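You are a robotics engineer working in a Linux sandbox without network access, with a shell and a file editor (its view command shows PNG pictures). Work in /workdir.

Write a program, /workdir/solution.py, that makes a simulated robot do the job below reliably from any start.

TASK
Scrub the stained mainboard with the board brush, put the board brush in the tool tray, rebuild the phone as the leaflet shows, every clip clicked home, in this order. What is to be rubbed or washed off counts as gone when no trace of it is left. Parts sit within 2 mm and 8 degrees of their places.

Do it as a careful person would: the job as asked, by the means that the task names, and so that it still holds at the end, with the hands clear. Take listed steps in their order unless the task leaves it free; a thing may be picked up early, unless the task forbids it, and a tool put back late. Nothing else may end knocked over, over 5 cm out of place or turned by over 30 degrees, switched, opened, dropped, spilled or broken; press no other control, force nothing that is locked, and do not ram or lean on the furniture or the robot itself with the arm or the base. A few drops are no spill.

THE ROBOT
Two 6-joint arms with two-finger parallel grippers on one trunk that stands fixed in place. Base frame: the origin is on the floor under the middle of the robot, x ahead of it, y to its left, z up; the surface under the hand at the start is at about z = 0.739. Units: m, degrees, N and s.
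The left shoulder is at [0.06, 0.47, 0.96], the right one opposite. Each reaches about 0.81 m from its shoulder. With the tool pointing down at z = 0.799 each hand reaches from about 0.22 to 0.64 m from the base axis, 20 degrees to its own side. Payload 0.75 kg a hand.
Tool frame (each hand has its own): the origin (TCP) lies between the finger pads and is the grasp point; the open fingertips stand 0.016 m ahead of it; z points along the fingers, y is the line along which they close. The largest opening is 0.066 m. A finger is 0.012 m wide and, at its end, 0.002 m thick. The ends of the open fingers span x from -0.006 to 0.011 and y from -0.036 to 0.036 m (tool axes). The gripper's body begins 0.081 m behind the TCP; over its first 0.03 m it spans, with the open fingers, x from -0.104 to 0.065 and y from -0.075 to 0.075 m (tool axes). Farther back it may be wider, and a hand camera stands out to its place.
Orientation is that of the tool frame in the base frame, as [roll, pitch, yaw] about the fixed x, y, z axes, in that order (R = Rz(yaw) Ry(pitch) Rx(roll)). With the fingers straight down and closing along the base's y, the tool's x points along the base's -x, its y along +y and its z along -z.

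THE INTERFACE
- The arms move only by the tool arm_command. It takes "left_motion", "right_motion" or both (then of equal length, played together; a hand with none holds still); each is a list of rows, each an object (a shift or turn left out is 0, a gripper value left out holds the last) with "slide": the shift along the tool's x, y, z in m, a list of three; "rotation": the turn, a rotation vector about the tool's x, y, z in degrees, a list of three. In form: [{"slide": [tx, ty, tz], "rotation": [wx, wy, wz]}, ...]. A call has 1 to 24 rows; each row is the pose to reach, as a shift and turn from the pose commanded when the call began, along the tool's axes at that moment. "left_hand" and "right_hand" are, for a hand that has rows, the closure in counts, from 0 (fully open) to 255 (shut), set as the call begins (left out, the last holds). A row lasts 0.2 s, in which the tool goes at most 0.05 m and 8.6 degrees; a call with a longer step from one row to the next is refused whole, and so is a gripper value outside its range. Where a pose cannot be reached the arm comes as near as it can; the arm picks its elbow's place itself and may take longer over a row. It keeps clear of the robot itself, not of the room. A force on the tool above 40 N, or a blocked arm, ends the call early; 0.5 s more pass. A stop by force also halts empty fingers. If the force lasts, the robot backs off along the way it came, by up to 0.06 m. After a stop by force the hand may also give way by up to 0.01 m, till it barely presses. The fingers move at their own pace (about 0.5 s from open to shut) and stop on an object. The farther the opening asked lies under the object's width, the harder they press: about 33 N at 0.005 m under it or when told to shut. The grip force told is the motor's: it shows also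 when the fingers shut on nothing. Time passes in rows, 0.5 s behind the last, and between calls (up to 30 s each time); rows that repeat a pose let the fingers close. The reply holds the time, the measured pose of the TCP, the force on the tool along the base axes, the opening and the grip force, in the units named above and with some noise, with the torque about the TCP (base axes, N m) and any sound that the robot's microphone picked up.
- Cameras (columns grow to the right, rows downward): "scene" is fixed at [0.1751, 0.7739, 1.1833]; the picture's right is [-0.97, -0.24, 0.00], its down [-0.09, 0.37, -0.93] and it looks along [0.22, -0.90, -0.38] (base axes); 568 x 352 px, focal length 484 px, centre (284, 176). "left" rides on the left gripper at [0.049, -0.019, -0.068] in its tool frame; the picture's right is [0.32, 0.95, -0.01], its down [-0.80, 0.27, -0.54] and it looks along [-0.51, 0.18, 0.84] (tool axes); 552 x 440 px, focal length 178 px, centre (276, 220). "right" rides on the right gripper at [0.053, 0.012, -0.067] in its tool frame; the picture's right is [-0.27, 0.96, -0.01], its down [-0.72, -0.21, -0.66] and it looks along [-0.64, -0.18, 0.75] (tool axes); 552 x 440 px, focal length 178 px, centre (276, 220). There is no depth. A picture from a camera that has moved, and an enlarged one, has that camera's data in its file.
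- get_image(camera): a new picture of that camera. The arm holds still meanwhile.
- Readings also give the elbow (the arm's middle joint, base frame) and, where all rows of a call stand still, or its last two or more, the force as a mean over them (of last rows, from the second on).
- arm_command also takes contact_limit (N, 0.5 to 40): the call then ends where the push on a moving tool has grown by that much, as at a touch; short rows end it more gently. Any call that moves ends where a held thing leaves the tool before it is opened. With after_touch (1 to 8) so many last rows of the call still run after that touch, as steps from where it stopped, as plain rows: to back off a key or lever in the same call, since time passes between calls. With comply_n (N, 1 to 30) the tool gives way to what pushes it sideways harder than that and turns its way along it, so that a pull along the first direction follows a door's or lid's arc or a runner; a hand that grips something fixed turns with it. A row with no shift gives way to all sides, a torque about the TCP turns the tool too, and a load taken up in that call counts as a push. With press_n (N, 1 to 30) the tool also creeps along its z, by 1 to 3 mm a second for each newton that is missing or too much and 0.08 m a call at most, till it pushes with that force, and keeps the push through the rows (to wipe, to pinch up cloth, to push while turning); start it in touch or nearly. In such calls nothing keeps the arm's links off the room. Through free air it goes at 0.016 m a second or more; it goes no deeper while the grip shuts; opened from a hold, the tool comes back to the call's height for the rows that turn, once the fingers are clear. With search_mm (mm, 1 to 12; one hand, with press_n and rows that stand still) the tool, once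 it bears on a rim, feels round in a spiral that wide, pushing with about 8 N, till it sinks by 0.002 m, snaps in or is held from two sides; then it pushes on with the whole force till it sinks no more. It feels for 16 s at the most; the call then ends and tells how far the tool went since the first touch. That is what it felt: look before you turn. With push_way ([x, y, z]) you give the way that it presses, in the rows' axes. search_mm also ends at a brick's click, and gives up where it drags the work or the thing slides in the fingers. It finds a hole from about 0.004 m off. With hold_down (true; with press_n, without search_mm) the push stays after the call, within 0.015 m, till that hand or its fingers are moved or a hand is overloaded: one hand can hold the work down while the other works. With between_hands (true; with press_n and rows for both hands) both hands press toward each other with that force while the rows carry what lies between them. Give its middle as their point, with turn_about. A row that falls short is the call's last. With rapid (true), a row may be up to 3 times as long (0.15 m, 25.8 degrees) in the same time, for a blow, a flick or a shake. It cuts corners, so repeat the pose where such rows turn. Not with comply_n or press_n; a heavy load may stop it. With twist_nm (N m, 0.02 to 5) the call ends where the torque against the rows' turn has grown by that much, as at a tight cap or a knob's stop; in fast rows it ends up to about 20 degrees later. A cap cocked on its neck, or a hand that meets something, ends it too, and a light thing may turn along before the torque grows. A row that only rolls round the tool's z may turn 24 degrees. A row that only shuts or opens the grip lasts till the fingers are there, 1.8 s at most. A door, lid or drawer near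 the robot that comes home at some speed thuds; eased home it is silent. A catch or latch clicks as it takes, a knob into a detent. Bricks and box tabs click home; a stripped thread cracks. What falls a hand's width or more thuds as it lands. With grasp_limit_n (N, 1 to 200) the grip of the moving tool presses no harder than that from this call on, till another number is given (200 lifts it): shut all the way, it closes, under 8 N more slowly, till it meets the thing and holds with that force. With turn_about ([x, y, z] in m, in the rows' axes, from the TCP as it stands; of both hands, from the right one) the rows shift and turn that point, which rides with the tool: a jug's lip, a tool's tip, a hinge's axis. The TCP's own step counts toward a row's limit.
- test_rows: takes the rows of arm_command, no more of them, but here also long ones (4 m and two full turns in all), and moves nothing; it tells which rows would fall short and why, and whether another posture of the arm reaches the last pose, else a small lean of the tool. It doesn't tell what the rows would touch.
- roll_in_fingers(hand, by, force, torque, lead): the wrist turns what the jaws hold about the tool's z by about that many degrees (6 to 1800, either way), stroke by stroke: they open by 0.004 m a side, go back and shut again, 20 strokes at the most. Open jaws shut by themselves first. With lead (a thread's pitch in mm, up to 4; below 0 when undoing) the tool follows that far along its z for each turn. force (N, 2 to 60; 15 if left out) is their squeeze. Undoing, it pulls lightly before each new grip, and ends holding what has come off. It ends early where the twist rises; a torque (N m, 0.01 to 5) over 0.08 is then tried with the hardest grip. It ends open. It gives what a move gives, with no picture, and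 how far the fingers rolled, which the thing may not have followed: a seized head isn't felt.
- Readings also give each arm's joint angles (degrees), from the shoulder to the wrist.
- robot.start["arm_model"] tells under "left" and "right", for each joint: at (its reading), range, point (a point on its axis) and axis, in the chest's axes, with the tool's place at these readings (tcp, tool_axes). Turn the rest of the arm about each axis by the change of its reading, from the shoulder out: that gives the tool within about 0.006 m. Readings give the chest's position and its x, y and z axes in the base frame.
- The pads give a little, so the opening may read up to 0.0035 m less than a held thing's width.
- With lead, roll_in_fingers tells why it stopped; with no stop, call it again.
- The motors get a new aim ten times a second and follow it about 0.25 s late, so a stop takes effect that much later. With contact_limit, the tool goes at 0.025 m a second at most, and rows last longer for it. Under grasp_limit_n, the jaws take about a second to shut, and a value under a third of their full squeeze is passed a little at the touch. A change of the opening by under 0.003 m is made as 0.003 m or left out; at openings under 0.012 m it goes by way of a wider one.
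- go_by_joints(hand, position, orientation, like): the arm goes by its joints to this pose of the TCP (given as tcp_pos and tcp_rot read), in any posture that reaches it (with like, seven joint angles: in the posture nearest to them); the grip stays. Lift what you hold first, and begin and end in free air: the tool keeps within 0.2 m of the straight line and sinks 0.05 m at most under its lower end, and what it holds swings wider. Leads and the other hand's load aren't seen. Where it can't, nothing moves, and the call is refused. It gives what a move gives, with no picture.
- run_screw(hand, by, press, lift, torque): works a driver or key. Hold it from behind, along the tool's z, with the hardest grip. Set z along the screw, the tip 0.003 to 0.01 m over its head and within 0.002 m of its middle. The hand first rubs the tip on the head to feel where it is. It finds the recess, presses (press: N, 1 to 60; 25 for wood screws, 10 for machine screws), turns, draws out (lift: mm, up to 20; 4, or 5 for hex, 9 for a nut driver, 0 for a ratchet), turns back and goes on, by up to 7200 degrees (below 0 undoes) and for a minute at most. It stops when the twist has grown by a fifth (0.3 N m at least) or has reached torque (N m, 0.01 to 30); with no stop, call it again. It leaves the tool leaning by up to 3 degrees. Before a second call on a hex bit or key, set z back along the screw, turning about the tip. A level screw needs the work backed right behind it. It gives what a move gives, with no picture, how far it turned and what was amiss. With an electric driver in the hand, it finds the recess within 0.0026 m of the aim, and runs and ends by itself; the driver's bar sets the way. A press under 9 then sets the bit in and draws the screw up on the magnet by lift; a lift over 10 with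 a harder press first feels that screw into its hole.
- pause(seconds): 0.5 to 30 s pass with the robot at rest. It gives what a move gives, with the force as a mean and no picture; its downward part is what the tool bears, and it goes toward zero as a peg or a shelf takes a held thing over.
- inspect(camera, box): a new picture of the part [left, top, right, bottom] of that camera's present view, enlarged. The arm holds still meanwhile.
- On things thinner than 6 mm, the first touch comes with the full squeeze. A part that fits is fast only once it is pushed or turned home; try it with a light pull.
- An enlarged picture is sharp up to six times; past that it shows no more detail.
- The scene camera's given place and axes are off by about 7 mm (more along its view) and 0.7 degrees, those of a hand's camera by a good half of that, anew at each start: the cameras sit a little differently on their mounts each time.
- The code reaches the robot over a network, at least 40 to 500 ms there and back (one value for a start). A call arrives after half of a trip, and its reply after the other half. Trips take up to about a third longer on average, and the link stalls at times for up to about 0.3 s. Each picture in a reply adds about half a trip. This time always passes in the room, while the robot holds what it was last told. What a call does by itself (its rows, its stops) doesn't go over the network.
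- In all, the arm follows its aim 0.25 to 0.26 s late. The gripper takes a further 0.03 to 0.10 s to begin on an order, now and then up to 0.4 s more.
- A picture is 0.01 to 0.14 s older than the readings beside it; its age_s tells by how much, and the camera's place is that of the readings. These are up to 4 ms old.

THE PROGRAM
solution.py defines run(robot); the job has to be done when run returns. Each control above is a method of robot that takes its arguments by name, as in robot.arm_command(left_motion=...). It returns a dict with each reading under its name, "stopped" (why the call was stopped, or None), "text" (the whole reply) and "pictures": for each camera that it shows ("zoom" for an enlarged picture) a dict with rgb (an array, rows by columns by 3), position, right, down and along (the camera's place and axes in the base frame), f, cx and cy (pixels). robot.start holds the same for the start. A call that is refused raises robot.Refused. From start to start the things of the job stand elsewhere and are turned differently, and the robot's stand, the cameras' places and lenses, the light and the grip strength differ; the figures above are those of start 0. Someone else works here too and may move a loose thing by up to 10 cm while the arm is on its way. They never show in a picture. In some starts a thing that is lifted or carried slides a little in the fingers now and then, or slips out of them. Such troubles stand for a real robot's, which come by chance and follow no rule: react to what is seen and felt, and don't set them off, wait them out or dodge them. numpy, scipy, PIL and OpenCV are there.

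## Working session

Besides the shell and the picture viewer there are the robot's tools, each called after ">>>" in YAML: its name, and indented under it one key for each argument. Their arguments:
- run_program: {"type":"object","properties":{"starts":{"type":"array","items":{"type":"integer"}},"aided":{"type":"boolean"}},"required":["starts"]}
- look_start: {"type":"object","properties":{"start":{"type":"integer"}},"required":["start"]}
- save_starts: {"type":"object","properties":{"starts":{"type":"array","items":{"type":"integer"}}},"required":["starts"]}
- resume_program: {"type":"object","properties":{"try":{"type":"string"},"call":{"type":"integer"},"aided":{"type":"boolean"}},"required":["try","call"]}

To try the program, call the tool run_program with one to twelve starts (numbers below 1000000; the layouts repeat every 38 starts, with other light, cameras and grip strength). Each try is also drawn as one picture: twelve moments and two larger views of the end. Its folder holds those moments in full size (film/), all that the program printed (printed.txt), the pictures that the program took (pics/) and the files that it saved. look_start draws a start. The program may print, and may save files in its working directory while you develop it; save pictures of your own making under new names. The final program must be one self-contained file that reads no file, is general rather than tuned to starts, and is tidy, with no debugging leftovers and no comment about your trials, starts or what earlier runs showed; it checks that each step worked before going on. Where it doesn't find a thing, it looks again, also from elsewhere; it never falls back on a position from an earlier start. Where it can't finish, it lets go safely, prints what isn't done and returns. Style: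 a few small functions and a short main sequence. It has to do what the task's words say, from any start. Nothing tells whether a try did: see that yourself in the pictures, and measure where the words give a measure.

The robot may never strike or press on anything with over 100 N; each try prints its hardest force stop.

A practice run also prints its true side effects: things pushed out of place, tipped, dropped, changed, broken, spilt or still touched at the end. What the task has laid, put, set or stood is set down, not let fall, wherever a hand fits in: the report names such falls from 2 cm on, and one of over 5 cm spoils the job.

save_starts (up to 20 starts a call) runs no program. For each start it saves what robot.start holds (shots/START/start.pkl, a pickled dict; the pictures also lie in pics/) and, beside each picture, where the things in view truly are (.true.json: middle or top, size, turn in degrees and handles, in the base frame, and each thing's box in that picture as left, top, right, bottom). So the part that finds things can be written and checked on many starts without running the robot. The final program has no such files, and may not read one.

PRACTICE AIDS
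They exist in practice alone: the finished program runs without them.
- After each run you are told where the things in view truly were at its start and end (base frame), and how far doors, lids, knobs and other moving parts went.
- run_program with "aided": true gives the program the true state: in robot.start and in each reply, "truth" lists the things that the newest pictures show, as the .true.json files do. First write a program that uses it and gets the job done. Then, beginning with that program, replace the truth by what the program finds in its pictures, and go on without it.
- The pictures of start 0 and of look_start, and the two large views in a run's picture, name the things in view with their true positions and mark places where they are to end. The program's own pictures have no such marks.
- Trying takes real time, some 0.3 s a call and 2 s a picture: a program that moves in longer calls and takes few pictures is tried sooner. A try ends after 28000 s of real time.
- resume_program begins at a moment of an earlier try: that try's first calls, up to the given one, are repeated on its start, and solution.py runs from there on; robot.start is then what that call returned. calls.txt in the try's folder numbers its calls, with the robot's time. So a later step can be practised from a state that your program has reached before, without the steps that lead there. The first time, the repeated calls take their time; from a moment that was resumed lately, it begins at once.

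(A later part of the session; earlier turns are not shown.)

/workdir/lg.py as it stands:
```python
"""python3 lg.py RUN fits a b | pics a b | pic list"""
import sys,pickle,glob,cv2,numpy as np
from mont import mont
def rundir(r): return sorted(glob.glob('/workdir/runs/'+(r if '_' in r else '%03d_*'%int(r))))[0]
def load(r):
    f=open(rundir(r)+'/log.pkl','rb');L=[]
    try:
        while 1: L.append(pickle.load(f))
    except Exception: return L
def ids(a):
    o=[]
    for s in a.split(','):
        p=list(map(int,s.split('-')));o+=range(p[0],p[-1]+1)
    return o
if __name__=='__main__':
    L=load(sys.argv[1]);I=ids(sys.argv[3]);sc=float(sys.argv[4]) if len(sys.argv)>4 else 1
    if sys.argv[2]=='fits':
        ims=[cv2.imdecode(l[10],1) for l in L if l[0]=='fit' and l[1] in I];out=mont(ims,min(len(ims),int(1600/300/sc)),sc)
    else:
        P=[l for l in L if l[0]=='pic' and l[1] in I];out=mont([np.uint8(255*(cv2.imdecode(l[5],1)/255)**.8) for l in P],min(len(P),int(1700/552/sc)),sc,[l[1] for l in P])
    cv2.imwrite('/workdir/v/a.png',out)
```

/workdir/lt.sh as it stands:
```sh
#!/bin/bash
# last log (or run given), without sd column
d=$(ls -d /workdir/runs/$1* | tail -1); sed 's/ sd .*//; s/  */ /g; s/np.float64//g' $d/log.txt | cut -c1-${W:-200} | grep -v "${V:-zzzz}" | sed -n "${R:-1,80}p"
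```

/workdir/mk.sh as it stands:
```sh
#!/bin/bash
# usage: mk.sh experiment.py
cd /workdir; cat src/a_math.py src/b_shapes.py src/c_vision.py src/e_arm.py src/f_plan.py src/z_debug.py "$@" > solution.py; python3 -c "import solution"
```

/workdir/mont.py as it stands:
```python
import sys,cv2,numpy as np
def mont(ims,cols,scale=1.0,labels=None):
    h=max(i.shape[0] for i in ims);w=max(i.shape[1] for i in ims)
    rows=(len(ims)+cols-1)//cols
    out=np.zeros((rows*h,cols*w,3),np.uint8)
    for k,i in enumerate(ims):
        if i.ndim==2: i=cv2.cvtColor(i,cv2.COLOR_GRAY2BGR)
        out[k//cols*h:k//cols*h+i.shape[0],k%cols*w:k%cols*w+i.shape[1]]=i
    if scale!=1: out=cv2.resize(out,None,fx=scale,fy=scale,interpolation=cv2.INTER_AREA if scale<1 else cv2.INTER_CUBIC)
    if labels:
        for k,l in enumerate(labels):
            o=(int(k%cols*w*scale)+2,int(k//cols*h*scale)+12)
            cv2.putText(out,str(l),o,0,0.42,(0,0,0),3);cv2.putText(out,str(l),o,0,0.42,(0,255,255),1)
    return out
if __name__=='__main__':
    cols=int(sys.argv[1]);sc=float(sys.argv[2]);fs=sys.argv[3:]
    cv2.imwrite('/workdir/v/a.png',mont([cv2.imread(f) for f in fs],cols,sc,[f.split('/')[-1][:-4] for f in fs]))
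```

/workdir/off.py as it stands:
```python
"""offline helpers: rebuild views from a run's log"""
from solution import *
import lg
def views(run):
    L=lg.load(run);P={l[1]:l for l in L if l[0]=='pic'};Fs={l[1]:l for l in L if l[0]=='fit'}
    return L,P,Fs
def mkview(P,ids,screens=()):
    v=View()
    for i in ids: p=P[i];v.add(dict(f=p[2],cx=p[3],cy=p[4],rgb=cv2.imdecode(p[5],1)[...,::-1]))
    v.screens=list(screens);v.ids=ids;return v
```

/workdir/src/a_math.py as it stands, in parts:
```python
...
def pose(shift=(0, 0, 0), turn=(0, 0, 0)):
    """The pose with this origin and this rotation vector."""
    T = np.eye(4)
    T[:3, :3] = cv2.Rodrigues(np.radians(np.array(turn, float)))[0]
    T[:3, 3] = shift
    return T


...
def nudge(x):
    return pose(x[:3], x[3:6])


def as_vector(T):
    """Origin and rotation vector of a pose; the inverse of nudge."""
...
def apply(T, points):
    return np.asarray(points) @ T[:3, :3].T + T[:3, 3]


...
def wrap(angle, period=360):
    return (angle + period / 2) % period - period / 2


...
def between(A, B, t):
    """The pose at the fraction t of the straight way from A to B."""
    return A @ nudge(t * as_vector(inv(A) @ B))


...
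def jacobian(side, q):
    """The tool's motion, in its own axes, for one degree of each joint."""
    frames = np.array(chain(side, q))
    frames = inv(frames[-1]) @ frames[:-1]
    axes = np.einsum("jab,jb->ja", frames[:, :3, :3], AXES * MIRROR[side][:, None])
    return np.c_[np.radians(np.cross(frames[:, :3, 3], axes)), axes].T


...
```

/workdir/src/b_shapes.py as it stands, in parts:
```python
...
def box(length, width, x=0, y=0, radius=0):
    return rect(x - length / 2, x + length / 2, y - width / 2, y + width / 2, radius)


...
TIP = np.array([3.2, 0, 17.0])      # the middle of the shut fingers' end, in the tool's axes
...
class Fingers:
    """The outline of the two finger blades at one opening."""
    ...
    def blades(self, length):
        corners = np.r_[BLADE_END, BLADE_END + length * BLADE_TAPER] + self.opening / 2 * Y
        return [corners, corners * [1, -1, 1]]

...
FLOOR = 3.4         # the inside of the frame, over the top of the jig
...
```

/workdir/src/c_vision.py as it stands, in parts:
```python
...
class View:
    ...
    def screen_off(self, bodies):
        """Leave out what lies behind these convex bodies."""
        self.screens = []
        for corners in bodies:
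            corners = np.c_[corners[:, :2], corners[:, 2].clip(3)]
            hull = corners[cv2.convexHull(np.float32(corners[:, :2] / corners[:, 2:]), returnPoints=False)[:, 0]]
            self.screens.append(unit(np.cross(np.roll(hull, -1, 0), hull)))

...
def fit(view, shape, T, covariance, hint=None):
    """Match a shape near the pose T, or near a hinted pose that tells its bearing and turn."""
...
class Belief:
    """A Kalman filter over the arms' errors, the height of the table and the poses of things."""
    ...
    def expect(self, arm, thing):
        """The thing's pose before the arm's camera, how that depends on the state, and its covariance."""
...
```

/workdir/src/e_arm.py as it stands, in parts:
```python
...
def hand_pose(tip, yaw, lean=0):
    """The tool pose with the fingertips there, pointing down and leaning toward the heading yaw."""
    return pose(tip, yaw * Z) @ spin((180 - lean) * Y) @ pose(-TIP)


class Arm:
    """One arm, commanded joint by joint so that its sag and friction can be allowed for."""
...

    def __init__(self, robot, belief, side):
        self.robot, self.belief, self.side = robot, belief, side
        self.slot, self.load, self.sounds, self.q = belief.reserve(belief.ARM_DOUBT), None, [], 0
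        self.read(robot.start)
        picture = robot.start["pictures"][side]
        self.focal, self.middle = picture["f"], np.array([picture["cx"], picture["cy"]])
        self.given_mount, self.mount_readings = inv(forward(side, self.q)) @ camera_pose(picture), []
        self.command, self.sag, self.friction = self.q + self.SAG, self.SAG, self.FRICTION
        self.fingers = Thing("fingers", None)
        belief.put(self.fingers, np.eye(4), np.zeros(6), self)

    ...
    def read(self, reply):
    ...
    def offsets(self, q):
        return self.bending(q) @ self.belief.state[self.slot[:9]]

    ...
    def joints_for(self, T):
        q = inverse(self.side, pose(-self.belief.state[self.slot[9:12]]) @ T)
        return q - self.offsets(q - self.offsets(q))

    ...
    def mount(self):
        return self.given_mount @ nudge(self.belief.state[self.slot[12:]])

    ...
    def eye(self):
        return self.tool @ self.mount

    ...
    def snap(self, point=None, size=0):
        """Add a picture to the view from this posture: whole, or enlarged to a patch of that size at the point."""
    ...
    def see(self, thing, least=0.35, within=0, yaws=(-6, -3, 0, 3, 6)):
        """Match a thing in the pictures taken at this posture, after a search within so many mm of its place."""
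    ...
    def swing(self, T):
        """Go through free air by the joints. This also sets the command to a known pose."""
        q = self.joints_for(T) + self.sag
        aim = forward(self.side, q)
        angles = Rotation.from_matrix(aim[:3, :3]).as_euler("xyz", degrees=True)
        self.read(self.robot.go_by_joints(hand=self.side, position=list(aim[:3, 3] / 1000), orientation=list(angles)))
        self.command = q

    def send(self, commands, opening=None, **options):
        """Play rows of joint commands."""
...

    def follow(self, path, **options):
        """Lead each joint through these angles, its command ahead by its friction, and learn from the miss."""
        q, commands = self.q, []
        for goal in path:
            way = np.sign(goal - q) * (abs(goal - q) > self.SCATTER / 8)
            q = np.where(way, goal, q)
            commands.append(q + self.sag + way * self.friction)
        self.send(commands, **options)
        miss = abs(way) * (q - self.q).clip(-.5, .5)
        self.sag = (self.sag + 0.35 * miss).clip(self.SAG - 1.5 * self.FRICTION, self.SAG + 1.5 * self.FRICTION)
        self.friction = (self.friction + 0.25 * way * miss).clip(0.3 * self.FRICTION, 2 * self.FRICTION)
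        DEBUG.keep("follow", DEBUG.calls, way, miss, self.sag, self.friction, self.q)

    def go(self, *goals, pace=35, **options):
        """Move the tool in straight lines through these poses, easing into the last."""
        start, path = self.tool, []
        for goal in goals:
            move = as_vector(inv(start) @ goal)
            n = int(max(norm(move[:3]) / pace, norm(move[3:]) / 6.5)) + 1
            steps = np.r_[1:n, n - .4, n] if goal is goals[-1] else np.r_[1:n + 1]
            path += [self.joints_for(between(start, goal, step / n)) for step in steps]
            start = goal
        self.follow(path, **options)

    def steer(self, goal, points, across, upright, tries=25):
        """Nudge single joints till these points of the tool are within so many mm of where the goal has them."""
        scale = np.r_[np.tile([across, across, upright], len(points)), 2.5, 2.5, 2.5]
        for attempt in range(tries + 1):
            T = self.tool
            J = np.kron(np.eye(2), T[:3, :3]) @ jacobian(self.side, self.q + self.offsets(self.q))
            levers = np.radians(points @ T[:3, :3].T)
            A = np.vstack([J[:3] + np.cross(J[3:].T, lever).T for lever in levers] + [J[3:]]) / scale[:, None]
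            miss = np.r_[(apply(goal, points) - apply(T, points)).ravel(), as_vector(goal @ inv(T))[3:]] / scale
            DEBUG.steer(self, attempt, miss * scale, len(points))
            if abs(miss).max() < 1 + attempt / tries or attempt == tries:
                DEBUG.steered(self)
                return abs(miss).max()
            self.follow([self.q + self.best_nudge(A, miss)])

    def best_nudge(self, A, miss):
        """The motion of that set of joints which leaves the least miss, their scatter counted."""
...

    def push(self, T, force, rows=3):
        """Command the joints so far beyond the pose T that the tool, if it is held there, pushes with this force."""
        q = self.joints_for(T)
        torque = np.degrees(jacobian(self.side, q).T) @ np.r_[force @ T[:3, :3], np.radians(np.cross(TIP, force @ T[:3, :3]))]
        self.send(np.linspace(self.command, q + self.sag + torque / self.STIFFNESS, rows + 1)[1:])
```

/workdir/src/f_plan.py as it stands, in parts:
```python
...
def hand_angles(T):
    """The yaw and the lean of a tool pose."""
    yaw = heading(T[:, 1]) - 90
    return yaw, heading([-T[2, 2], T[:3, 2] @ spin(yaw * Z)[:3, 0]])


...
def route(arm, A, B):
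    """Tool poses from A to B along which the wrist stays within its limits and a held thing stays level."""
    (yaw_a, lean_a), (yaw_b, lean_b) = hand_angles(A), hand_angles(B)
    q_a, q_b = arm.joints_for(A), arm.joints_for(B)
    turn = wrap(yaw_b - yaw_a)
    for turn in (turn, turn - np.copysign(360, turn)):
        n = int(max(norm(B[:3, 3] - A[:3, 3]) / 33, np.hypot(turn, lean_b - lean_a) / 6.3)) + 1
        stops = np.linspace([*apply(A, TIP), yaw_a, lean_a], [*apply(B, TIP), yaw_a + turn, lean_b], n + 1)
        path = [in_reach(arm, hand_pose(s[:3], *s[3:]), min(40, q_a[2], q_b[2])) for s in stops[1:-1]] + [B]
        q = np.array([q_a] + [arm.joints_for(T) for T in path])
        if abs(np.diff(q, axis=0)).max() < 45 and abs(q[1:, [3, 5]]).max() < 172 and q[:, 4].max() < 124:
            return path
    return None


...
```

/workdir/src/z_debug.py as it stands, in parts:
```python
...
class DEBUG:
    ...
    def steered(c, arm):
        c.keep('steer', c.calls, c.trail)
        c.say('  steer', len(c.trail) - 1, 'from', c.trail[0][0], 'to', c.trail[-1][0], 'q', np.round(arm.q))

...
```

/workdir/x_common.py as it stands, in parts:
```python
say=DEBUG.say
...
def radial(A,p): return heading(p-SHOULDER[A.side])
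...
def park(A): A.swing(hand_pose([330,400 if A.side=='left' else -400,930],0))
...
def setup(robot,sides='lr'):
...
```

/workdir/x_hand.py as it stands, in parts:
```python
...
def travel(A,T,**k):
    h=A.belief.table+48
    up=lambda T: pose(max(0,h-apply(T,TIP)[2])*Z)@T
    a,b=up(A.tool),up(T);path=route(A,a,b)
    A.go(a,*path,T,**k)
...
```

```bash
cd /workdir && cat > x5.py <<'E'
def run(robot):
    robot=DEBUG.wrap(robot);B=Belief(744);rng=np.random.default_rng(0)
    L=Arm(robot,B,'left');R=Arm(robot,B,'right')
    for A,O,T in ((R,L,hand_pose([500,-150,830],35,5)),(L,R,hand_pose([570,30,830],-20,35))):
        park(O);A.swing(T);q0=A.q
        for i in range(170):
            s=np.array([.3,.65,.45,.3,.3,.35])*rng.normal(size=6)*(rng.random(6)<.5)
            A.send([A.q+A.SAG+s+.15*(q0-A.q)])
E
./mk.sh x_common.py x5.py; cat > t2.py <<'E'
from off import *
from mont import mont
import sys
ims=[]
for run in sys.argv[1:]:
  L=lg.load(run)
  for side in ('right','left'):
    M=[l for l in L if l[0]=='move' and l[2]==side];c=np.array([l[3] for l in M]);q=np.array([l[4] for l in M])
    lead=c[1:]-q[:-1]-Arm.SAG;dq=np.diff(q,axis=0)
    for j in range(6):
        im=np.full((260,260,3),255,np.uint8);k=[120,60,80,120,120,120][j]
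        for g in np.arange(-2,2.1,.5): cv2.line(im,(int(130+k*g),0),(int(130+k*g),260),(200,)*3 if g else (0,0,0));cv2.line(im,(0,int(130+k*g)),(260,int(130+k*g)),(200,)*3 if g else (0,0,0))
        for a,d in zip(lead,dq): cv2.circle(im,(int(130+k*a[j]),int(130-k*d[j])),1,(0,0,255) if abs(np.delete(d,j)).max()>.08 else (255,0,0),-1)
        im[:,-1]=0;im[-1]=0;ims.append(im)
cv2.imwrite('v/a.png',mont(ims,6))
E
```

```text
(no output)
```

>>> run_program:
  starts: [36,12]
  aided: true

```text
start 36: the program ran to its end; ended at 270 s after 344 calls; force stops 0; side effects: none; picture: runs/027_start36/film.png
truly, at the start (base frame, m): board brush middle [0.294, 0.141, 0.752], turned -71.0 degrees; stained mainboard middle [0.403, 0.383, 0.759], turned -81.0 degrees; tool tray top [0.35, -0.09, 0.748], turned -78.0 degrees; charging board middle [0.458, 0.316, 0.759], turned -66.0 degrees; flat battery middle [0.532, -0.136, 0.759], turned 81.0 degrees; wide camera middle [0.373, 0.448, 0.757], turned 52.0 degrees; loudspeaker middle [0.395, 0.308, 0.759], turned -56.0 degrees; link ribbon middle [0.453, -0.137, 0.758], turned 93.0 degrees; board shield middle [0.494, -0.242, 0.758], turned 88.0 degrees; fingerprint sensor middle [0.401, 0.251, 0.758], turned -81.0 degrees; back cover middle [0.614, -0.186, 0.761], turned 83.0 degrees; camera bezel middle [0.551, -0.243, 0.758], turned 85.0 degrees; tool tray middle [0.35, -0.09, 0.755], turned -78.0 degrees; phone frame middle [0.474, 0.069, 0.769], turned -105.0 degrees; phone jig middle [0.474, 0.069, 0.757], turned -105.0 degrees; small parts tray middle [0.456, 0.341, 0.752], turned -81.0 degrees
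truly, at the end (base frame, m): board brush middle [0.294, 0.141, 0.752], turned -71.0 degrees; stained mainboard middle [0.403, 0.383, 0.759], turned -81.0 degrees; tool tray top [0.35, -0.09, 0.748], turned -78.0 degrees; charging board middle [0.458, 0.316, 0.759], turned -66.0 degrees; flat battery middle [0.532, -0.136, 0.759], turned 81.0 degrees; wide camera middle [0.373, 0.448, 0.757], turned 52.0 degrees; loudspeaker middle [0.395, 0.308, 0.759], turned -56.0 degrees; link ribbon middle [0.453, -0.137, 0.758], turned 93.0 degrees; board shield middle [0.494, -0.242, 0.758], turned 88.0 degrees; fingerprint sensor middle [0.401, 0.251, 0.758], turned -81.0 degrees; back cover middle [0.614, -0.186, 0.761], turned 83.0 degrees; camera bezel middle [0.551, -0.243, 0.758], turned 85.0 degrees; phone frame middle [0.474, 0.069, 0.769], turned -105.0 degrees; phone jig middle [0.474, 0.069, 0.757], turned -105.0 degrees; phone leaflet middle [0.74, 0.105, 0.877], turned -77.0 degrees; large parts tray middle [0.541, -0.187, 0.753], turned -87.0 degrees

start 12: the program ran to its end; ended at 274 s after 344 calls; force stops 0; side effects: none; picture: runs/027_start12/film.png
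truly, at the start (base frame, m): board brush middle [0.428, 0.074, 0.748], turned -98.0 degrees; stained mainboard middle [0.563, 0.269, 0.755], turned -90.0 degrees; tool tray top [0.398, -0.201, 0.745], turned -103.0 degrees; charging board middle [0.601, 0.194, 0.756], turned -78.0 degrees; flat battery middle [0.576, -0.243, 0.756], turned -100.0 degrees; main camera middle [0.439, 0.21, 0.744], turned -66.0 degrees; wide camera middle [0.516, 0.3, 0.748], turned 92.0 degrees; loudspeaker middle [0.535, 0.197, 0.756], turned -100.0 degrees; link ribbon middle [0.493, -0.239, 0.754], turned 90.0 degrees; board shield middle [0.526, -0.359, 0.754], turned -101.0 degrees; back cover middle [0.662, -0.301, 0.757], turned -102.0 degrees; camera bezel middle [0.589, -0.356, 0.754], turned 60.0 degrees; tool tray middle [0.398, -0.201, 0.751], turned -103.0 degrees; small parts tray middle [0.608, 0.22, 0.748], turned -90.0 degrees; phone frame middle [0.57, -0.039, 0.765], turned -83.0 degrees; phone jig middle [0.57, -0.039, 0.754], turned -83.0 degrees
truly, at the end (base frame, m): board brush middle [0.428, 0.074, 0.748], turned -98.0 degrees; stained mainboard middle [0.563, 0.269, 0.755], turned -90.0 degrees; tool tray top [0.398, -0.201, 0.745], turned -103.0 degrees; charging board middle [0.601, 0.194, 0.756], turned -78.0 degrees; flat battery middle [0.576, -0.243, 0.756], turned -100.0 degrees; main camera middle [0.439, 0.21, 0.744], turned -66.0 degrees; loudspeaker middle [0.535, 0.197, 0.756], turned -100.0 degrees; link ribbon middle [0.493, -0.239, 0.754], turned 90.0 degrees; board shield middle [0.526, -0.359, 0.754], turned -101.0 degrees; back cover middle [0.662, -0.301, 0.757], turned -102.0 degrees; camera bezel middle [0.589, -0.356, 0.754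], turned 60.0 degrees; phone frame middle [0.57, -0.039, 0.765], turned -83.0 degrees; phone jig middle [0.57, -0.039, 0.754], turned -83.0 degrees; small parts tray middle [0.608, 0.22, 0.748], turned -90.0 degrees; tool tray middle [0.398, -0.201, 0.751], turned -103.0 degrees; phone leaflet middle [0.864, -0.077, 0.873], turned -88.0 degrees
```

```bash
cd /workdir && python3 t2.py 027_start36 027_start12
```

```text
(no output)
```

View /workdir/v/a.png

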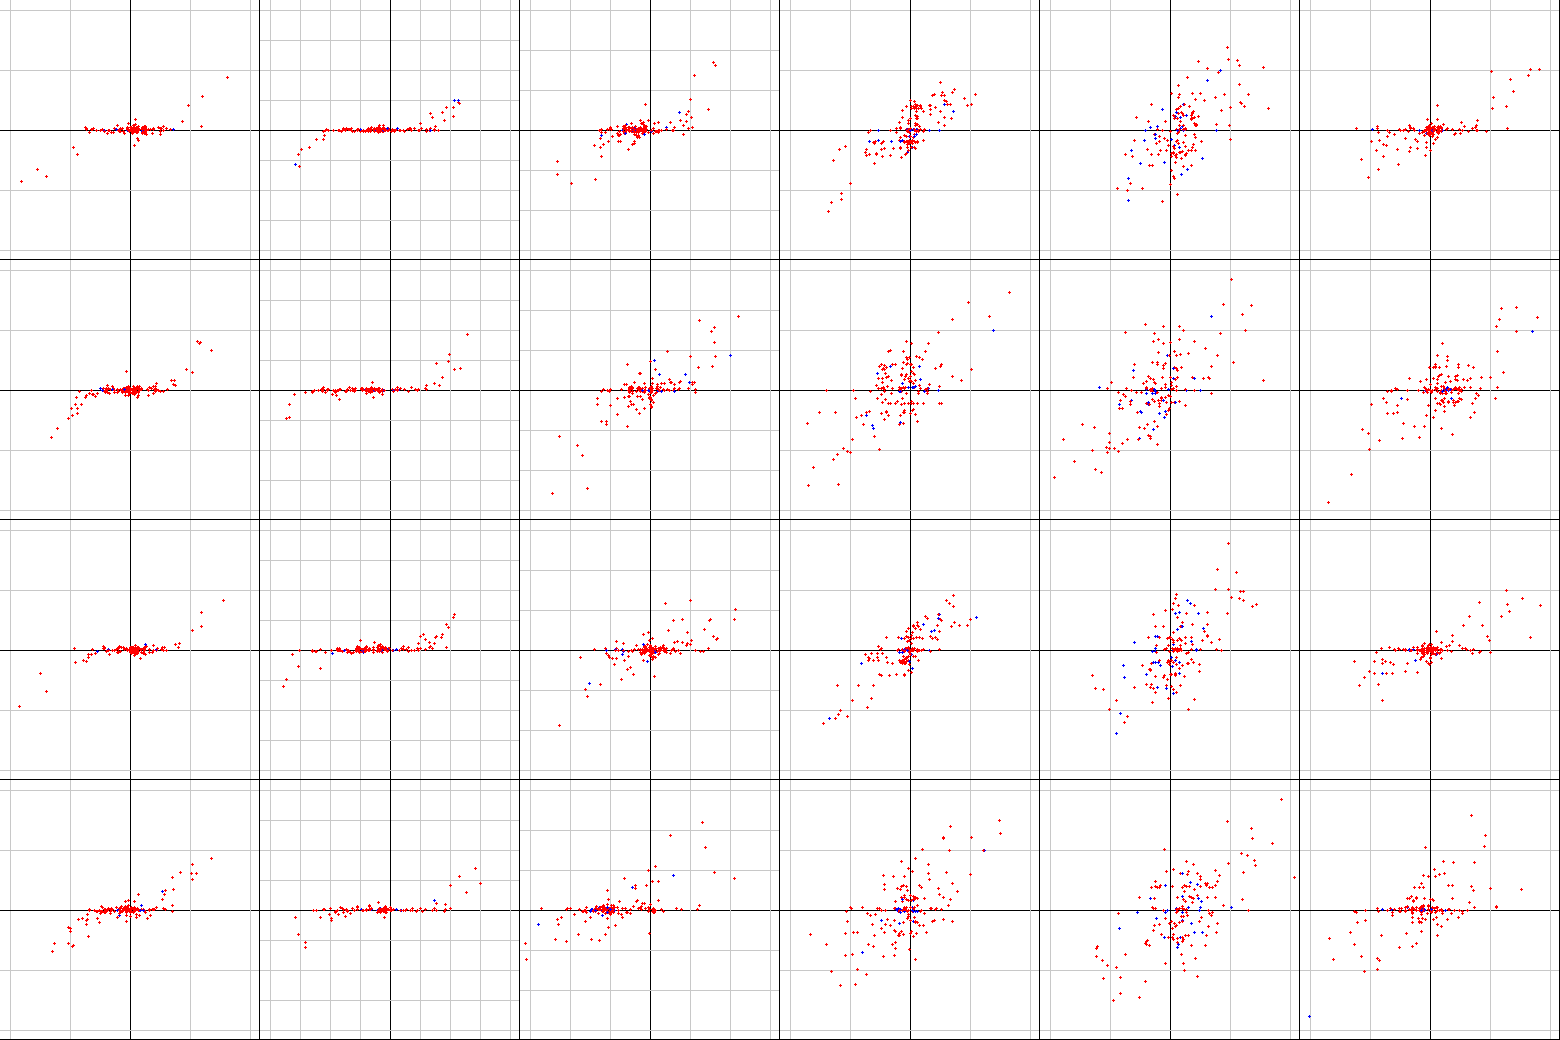

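```bash
cd /workdir && cat > t2.py <<'E'
from off import *
for run in ('027_start36','027_start12'):
  L=lg.load(run)
  for side in ('right','left'):
    M=[l for l in L if l[0]=='move' and l[2]==side][3:];c=np.array([l[3] for l in M]);q=np.array([l[4] for l in M])
    lead=c-q
    for j in (3,4,5):
        y=lead[2:,j];d=c[2:,j]-q[1:-1,j]-y.mean();A=np.c_[lead[1:-1,j]-y.mean(),lead[:-2,j]-y.mean(),np.tanh(d/.2),np.ones(len(y))]
        x=np.linalg.lstsq(A,y,rcond=None)[0];print(run,side,np.round(q.mean(0)),j+1,x,'%.2f %.2f'%(y.std(),(A@x-y).std()))
E
python3 t2.py
```

```text
027_start36 right [36. 44. 68. -0. 66.  2.] 4 [-0.21 -0.05  0.13 -0.01] 0.14 0.11
027_start36 right [36. 44. 68. -0. 66.  2.] 5 [ 0.02  0.11  0.1  -0.02] 0.20 0.19
027_start36 right [36. 44. 68. -0. 66.  2.] 6 [-0.1  -0.02  0.3   0.03] 0.19 0.08
027_start36 left [ 45.  54.  55. -20.  44.  35.] 4 [-0.08  0.25  0.16 -0.09] 0.21 0.17
027_start36 left [ 45.  54.  55. -20.  44.  35.] 5 [-0.    0.13  0.12 -0.24] 0.23 0.21
027_start36 left [ 45.  54.  55. -20.  44.  35.] 6 [-0.07  0.08  0.23  0.1 ] 0.20 0.14
027_start12 right [36. 43. 67. -0. 66.  2.] 4 [-0.13  0.    0.12 -0.03] 0.12 0.10
027_start12 right [36. 43. 67. -0. 66.  2.] 5 [-0.04  0.1   0.12 -0.08] 0.21 0.20
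027_start12 right [36. 43. 67. -0. 66.  2.] 6 [-0.08  0.03  0.28  0.02] 0.19 0.08
027_start12 left [ 45.  52.  58. -21.  42.  37.] 4 [ 0.05  0.09  0.16 -0.05] 0.21 0.18
027_start12 left [ 45.  52.  58. -21.  42.  37.] 5 [ 0.08  0.13  0.16 -0.01] 0.25 0.21
027_start12 left [ 45.  52.  58. -21.  42.  37.] 6 [-0.17  0.    0.25 -0.09] 0.21 0.15
```

```bash
cd /workdir
python3 - <<'E'
s=open('src/e_arm.py').read()
i=s.index('    SAG = ');j=s.index('    def __init__')
s=s[:i]+'''    SAG = np.array([0, -1.25, -.45, 0, -.08, 0])        # command minus angle, in the middle of the friction
    FRICTION = np.array([.33, .8, .42, .14, .12, .27])  # half the width of the dead band
    SCATTER = np.array([.06, .12, .18, .14, .2, .12])   # of where a joint comes to rest
    STIFFNESS = np.radians([43, 265, 227, 10, 37, 10.4]) * 1000     # N mm per degree
    LIFT_LIMIT = 69.9

'''+s[j:]
s=s.replace("        self.command, self.sag, self.friction = self.q + self.SAG, self.SAG, self.FRICTION\n","        self.command, self.sag, self.friction = self.q + self.SAG, self.SAG, self.FRICTION\n        self.sag_doubt, self.friction_doubt = self.SCATTER ** 2, (0.15 * self.FRICTION) ** 2\n")
i=s.index('    def follow(');j=s.index('    def push(')
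s=s[:i]+'''    def follow(self, path, **options):
        """Lead each joint through these angles, its command ahead by its friction. Gives their last directions."""
        steps = np.diff([self.q, *path], axis=0)
        ways = np.tanh(steps / [.01, .01, .01, .2, .2, .15])
        self.send(path + self.sag + ways * self.friction, **options)
        return ways[-1]

    def go(self, *goals, pace=30, **options):
        """Move the tool in straight lines through these poses, easing out of the first and into the last."""
        poses = [self.tool]
        for start, goal in zip([self.tool, *goals], goals):
            move = as_vector(inv(start) @ goal)
            n = int(max(norm(move[:3]) / pace, norm(move[3:]) / 6.5)) + 1
            poses += [between(start, goal, step / n) for step in range(1, n + 1)]
        poses[1:1] = [between(*poses[:2], 0.3)]
        poses[-1:-1] = [between(*poses[-2:], 0.65)]
        self.follow([self.joints_for(T) for T in poses[1:]], **options)

    def adjust(self, step):
        """Make one small step of the joints, and learn their sag and friction from the miss."""
        before = self.q
        way = self.follow([before + step])
        miss = (before + step - self.q + 0.1 * way * (abs(self.q - before) < 0.04) * [1, 1, 1, 0, 0, 1]).clip(-.6, .6)
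        gain = (step != 0) / (self.sag_doubt + way ** 2 * self.friction_doubt + self.SCATTER ** 2)
        self.sag = (self.sag + gain * self.sag_doubt * miss).clip(self.SAG - 0.6, self.SAG + 0.6)
        self.friction = (self.friction + gain * self.friction_doubt * way * miss).clip(*np.outer([.5, 1.7], self.FRICTION))
        self.sag_doubt = self.sag_doubt * (1 - gain * self.sag_doubt) + (0.02 * self.FRICTION) ** 2
        self.friction_doubt = self.friction_doubt * (1 - gain * way ** 2 * self.friction_doubt) + (0.02 * self.FRICTION) ** 2

    def steer(self, goal, points, across, upright, tries=40):
        """Adjust the joints till these points of the tool are within so many mm of where the goal has them."""
        scale = np.r_[np.tile([across, across, upright], len(points)), 2.5, 2.5, 2.5]
        self.sag_doubt = np.maximum(self.sag_doubt, np.square([.02, .1, .1, .03, .05, .03]))
        for attempt in range(tries + 1):
            T = self.tool
            J = np.kron(np.eye(2), T[:3, :3]) @ jacobian(self.side, self.q + self.offsets(self.q))
            levers = np.radians(points @ T[:3, :3].T)
            A = np.vstack([J[:3] + np.cross(J[3:].T, lever).T for lever in levers] + [J[3:]]) / scale[:, None]
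            miss = np.r_[(apply(goal, points) - apply(T, points)).ravel(), as_vector(goal @ inv(T))[3:]] / scale
            DEBUG.steer(self, attempt, miss * scale, len(points))
            if abs(miss).max() < 1 + attempt / tries or attempt == tries:
                DEBUG.steered(self)
                return abs(miss).max() < 2
            self.adjust(self.best_step(A, miss))

    @staticmethod
    def best_step(A, miss):
        """The step that removes the miss with the fewest of the three heavy joints, which stay put when unused."""
        for heavy in ((0, 0, 0), (0, 1, 0), (0, 0, 1), (1, 0, 0), (0, 1, 1), (1, 1, 0), (1, 1, 1)):
            used = A * [*heavy, 1, 1, 1]
            step = np.linalg.solve(used.T @ used + 0.3 * np.eye(6), used.T @ miss)
            if abs(A @ step - miss).max() < 0.85 - 0.15 * sum(heavy):
                break
        return step

'''+s[j:]
open('src/e_arm.py','w').write(s)
s=open('src/f_plan.py').read()
s=s.replace("/ 33, np.hypot","/ 29, np.hypot")
open('src/f_plan.py','w').write(s)
E
cat > x5.py <<'E'
def run(robot):
    robot,B,L,R,F=setup(robot,'l');A=L
    for o,lean in ((20,0),(20,10),(20,20),(20,30),(20,40),(20,-10),(20,-20),(20,-30),(0,-30),(0,0),(0,30)):
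        p=apply(F.pose,[13,4,FLOOR])
        T=hand_pose(p+5*abs(np.sin(np.radians(lean)))*Z,radial(A,p)+(0 if lean>=0 else 140),lean)
        travel(A,pose(25*Z)@T,opening=o);A.snap(p,100);A.see(F)
        A.go(pose(5*Z)@T);A.steer(pose(5*Z)@T,TIP+np.c_[box(10,10),np.zeros(4)],.25,.6);A.snap(p,90);A.see(F);out=[]
        for f in (6,12,18,30,5):
            A.push(T,-f*Z);A.snap(p,90);A.view.screen_off([apply(inv(A.mount),b) for b in Fingers(A.opening).blades(60)])
            Tc,H,S=B.expect(A,F);qq,m,_=fit(A.view,F.shape,Tc,np.diag([1,1,1,.5,.5,.3])**2)
            tool=inv(A.mount@Tc@nudge(m))
            out.append(np.array([(inv(F.pose)@A.tool)[2,3]-FLOOR,tool[2,3]-FLOOR,A.force[2]]))
        say('touch',o,lean,'%.1f'%hand_angles(tool)[1],*out)
        A.go(pose(15*Z)@A.tool,pace=6)
E
./mk.sh x_common.py x_hand.py x5.py
```

```text
(no output)
```

>>> run_program:
  starts: [36]
  aided: true

```text
start 36: the program ran to its end; ended at 316 s after 359 calls; force stops 0; side effects: none; picture: runs/028_start36/film.png
truly, at the start (base frame, m): board brush middle [0.294, 0.141, 0.752], turned -71.0 degrees; stained mainboard middle [0.403, 0.383, 0.759], turned -81.0 degrees; tool tray top [0.35, -0.09, 0.748], turned -78.0 degrees; charging board middle [0.458, 0.316, 0.759], turned -66.0 degrees; flat battery middle [0.532, -0.136, 0.759], turned 81.0 degrees; wide camera middle [0.373, 0.448, 0.757], turned 52.0 degrees; loudspeaker middle [0.395, 0.308, 0.759], turned -56.0 degrees; link ribbon middle [0.453, -0.137, 0.758], turned 93.0 degrees; board shield middle [0.494, -0.242, 0.758], turned 88.0 degrees; fingerprint sensor middle [0.401, 0.251, 0.758], turned -81.0 degrees; back cover middle [0.614, -0.186, 0.761], turned 83.0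 degrees; camera bezel middle [0.551, -0.243, 0.758], turned 85.0 degrees; tool tray middle [0.35, -0.09, 0.755], turned -78.0 degrees; phone frame middle [0.474, 0.069, 0.769], turned -105.0 degrees; phone jig middle [0.474, 0.069, 0.757], turned -105.0 degrees; small parts tray middle [0.456, 0.341, 0.752], turned -81.0 degrees
truly, at the end (base frame, m): board brush middle [0.294, 0.141, 0.752], turned -71.0 degrees; stained mainboard middle [0.403, 0.383, 0.759], turned -81.0 degrees; tool tray top [0.35, -0.09, 0.748], turned -78.0 degrees; earpiece middle [0.538, 0.273, 0.759], turned -81.0 degrees; coin motor middle [0.481, 0.267, 0.759], turned 92.0 degrees; charging board middle [0.458, 0.316, 0.759], turned -66.0 degrees; flat battery middle [0.532, -0.136, 0.759], turned 81.0 degrees; main camera middle [0.545, 0.198, 0.747], turned 24.0 degrees; loudspeaker middle [0.395, 0.308, 0.759], turned -56.0 degrees; link ribbon middle [0.453, -0.137, 0.758], turned 93.0 degrees; board shield middle [0.494, -0.242, 0.758], turned 88.0 degrees; fingerprint sensor middle [0.401, 0.251, 0.758], turned -81.0 degrees; back cover middle [0.614, -0.186, 0.761], turned 83.0 degrees; camera bezel middle [0.551, -0.243, 0.758], turned 85.0 degrees; phone frame middle [0.474, 0.069, 0.769], turned -105.0 degrees; phone jig middle [0.474, 0.069, 0.757], turned -105.0 degrees
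```

```bash
cd /workdir && V=' fit ' W=150 ./lt.sh
```

```text
[33] cal [-0.82 -0.02 -0.13 1.78 1.09 0.11 -0.1 -0.24 0.01 0.94 -0.8 0.9 0.68 1.11 -2.45 -0.32 -0.14 -0.43] 743.7815285530232 [ 473.89 69.03 763.78 0.
[49] steer 12 from [ 4.29 -0.7 5.01 -0.03 -0.96 0.04] to [-0.17 0.11 0.15 0.17 0.75 -0.01] q [46. 62. 41. -2. 76. -0.]
[62] touch 20 0 -0.2 [16.68 16.69 5. ] [16.66 16.71 10.4 ] [16.7 16.71 16.7 ] [16.5 16.69 26.8 ] [16.74 16.69 5.4 ]
[82] steer 15 from [ 1.23 0.01 0.7 0.16 -0.24 -0.03] to [ 0.38 0.08 -0.18 0.15 0.59 -0. ] q [46. 51. 61. -2. 56. -0.]
[95] touch 20 10 9.5 [17.84 17.93 5. ] [17.58 17.82 10.4 ] [17.51 17.83 16.4 ] [17.45 17.83 24.6 ] [17.67 17.83 5.8 ]
[105] steer 5 from [ 0.38 0.05 2.06 0.03 -0.39 -0.03] to [-0.08 -0.2 -0.64 -0.1 -0.23 0.07] q [46. 45. 75. -2. 39. -0.]
[118] touch 20 20 19.4 [18.76 18.79 3.4 ] [18.55 18.63 9.3 ] [18.19 18.53 13.7 ] [18.12 18.48 23.2 ] [18.84 18.82 3.2 ]
[137] steer 14 from [ 1.02 -0.21 2.3 0.01 -0.33 -0.04] to [ 0.08 -0.34 0.56 0.09 0.11 -0.2 ] q [46. 41. 87. -2. 21. -0.]
[153] touch 20 30 28.9 [18.87 19.06 4.6 ] [18.83 18.91 9. ] [18.67 18.83 12.6 ] [18.46 18.69 22. ] [19.09 19.05 4.1 ]
[161] steer 3 from [-0.63 -1.31 -0.76 -0.31 -0.06 -0.18] to [ 0.01 -0.18 -0.01 0.03 -0.34 -0.15] q [46. 39. 95. -2. 5. -0.]
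[180] touch 20 40 39.1 [18.51 18.72 5. ] [18.54 18.56 11.1 ] [18.41 18.51 15.4 ] [18.04 18.42 23.1 ] [18.82 18.79 4.5 ]
[191] steer 5 from [ 2.28 -0.02 1.61 0.07 -0.13 -0. ] to [-0.18 -0.03 0.56 0.11 0.68 -0.19] q [ 43. 53. 59. 6. 60. 134.]
[209] touch 20 -10 -9.7 [16.99 17.17 5.2 ] [16.81 17. 12.2 ] [16.69 16.95 16.5 ] [16.62 17.08 27.9 ] [17.17 17.28 3.6 ]
[221] steer 7 from [ 0.69 -0.46 0.97 -0.09 -0.19 -0.16] to [ 0.1 -0.3 0.28 -0.14 0.18 -0.05] q [ 40. 48. 70. 17. 48. 124.]
[237] touch 20 -20 -18.8 [16.85 16.88 4.4 ] [16.63 16.72 11.1 ] [16.52 16.64 15.2 ] [16.68 16.86 24.4 ] [16.57 16.59 4.5 ]
[246] steer 4 from [ 0.26 0.5 0.9 -0.22 -0.18 -0.25] to [ 0.24 -0.09 0.07 -0.51 -0.07 -0.05] q [ 38. 46. 78. 32. 40. 109.]
[262] touch 20 -30 -28.0 [15.99 16.07 6. ] [15.66 15.98 12.6 ] [15.75 16.11 16. ] [16.11 16.43 25.4 ] [15.97 16.06 3. ]
[281] steer 14 from [ 0.63 0.04 -0.08 -0.14 0.14 -0.13] to [ 0.07 0.14 0.18 -0.16 0.4 -0.1 ] q [ 38. 45. 79. 33. 39. 108.]
[297] touch 0 -30 -28.5 [15.63 15.87 6.1 ] [15.52 15.81 9.7 ] [15.41 15.75 18.3 ] [15.16 15.78 27.2 ] [15.77 15.97 4. ]
[313] steer 10 from [ 0.44 0.69 1.35 0.08 -0.19 0.02] to [ 0.24 -0.06 0.55 -0.08 -0.1 -0.08] q [46. 63. 39. -2. 78. -0.]
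[327] touch 0 0 -0.4 [16.81 16.86 3.2 ] [16.57 16.71 10.7 ] [16.46 16.7 15.3 ] [16.43 16.7 25.8 ] [16.58 16.71 2.8 ]
[341] steer 9 from [ 0.49 0.06 -2.25 0.01 -0.04 -0.11] to [-0.25 -0.08 -0.49 0.01 0.18 -0.28] q [46. 41. 87. -2. 21. 0.]
[358] touch 0 30 29.1 [19.02 19.05 3.8 ] [18.76 18.9 9.8 ] [18.61 18.82 14.2 ] [18.47 18.68 21.6 ] [19. 18.97 5.3 ]
```

```bash
cd /workdir
python3 lg.py 24 pics 19,21,31 1.0; cp v/a.png v/b.png; python3 lg.py 22 pics 43,45,55 1.0; python3 -c "
import cv2,numpy as np
cv2.imwrite('v/a.png',np.vstack([cv2.imread('v/b.png'),cv2.imread('v/a.png')]))"
```

```text
(no output)
```

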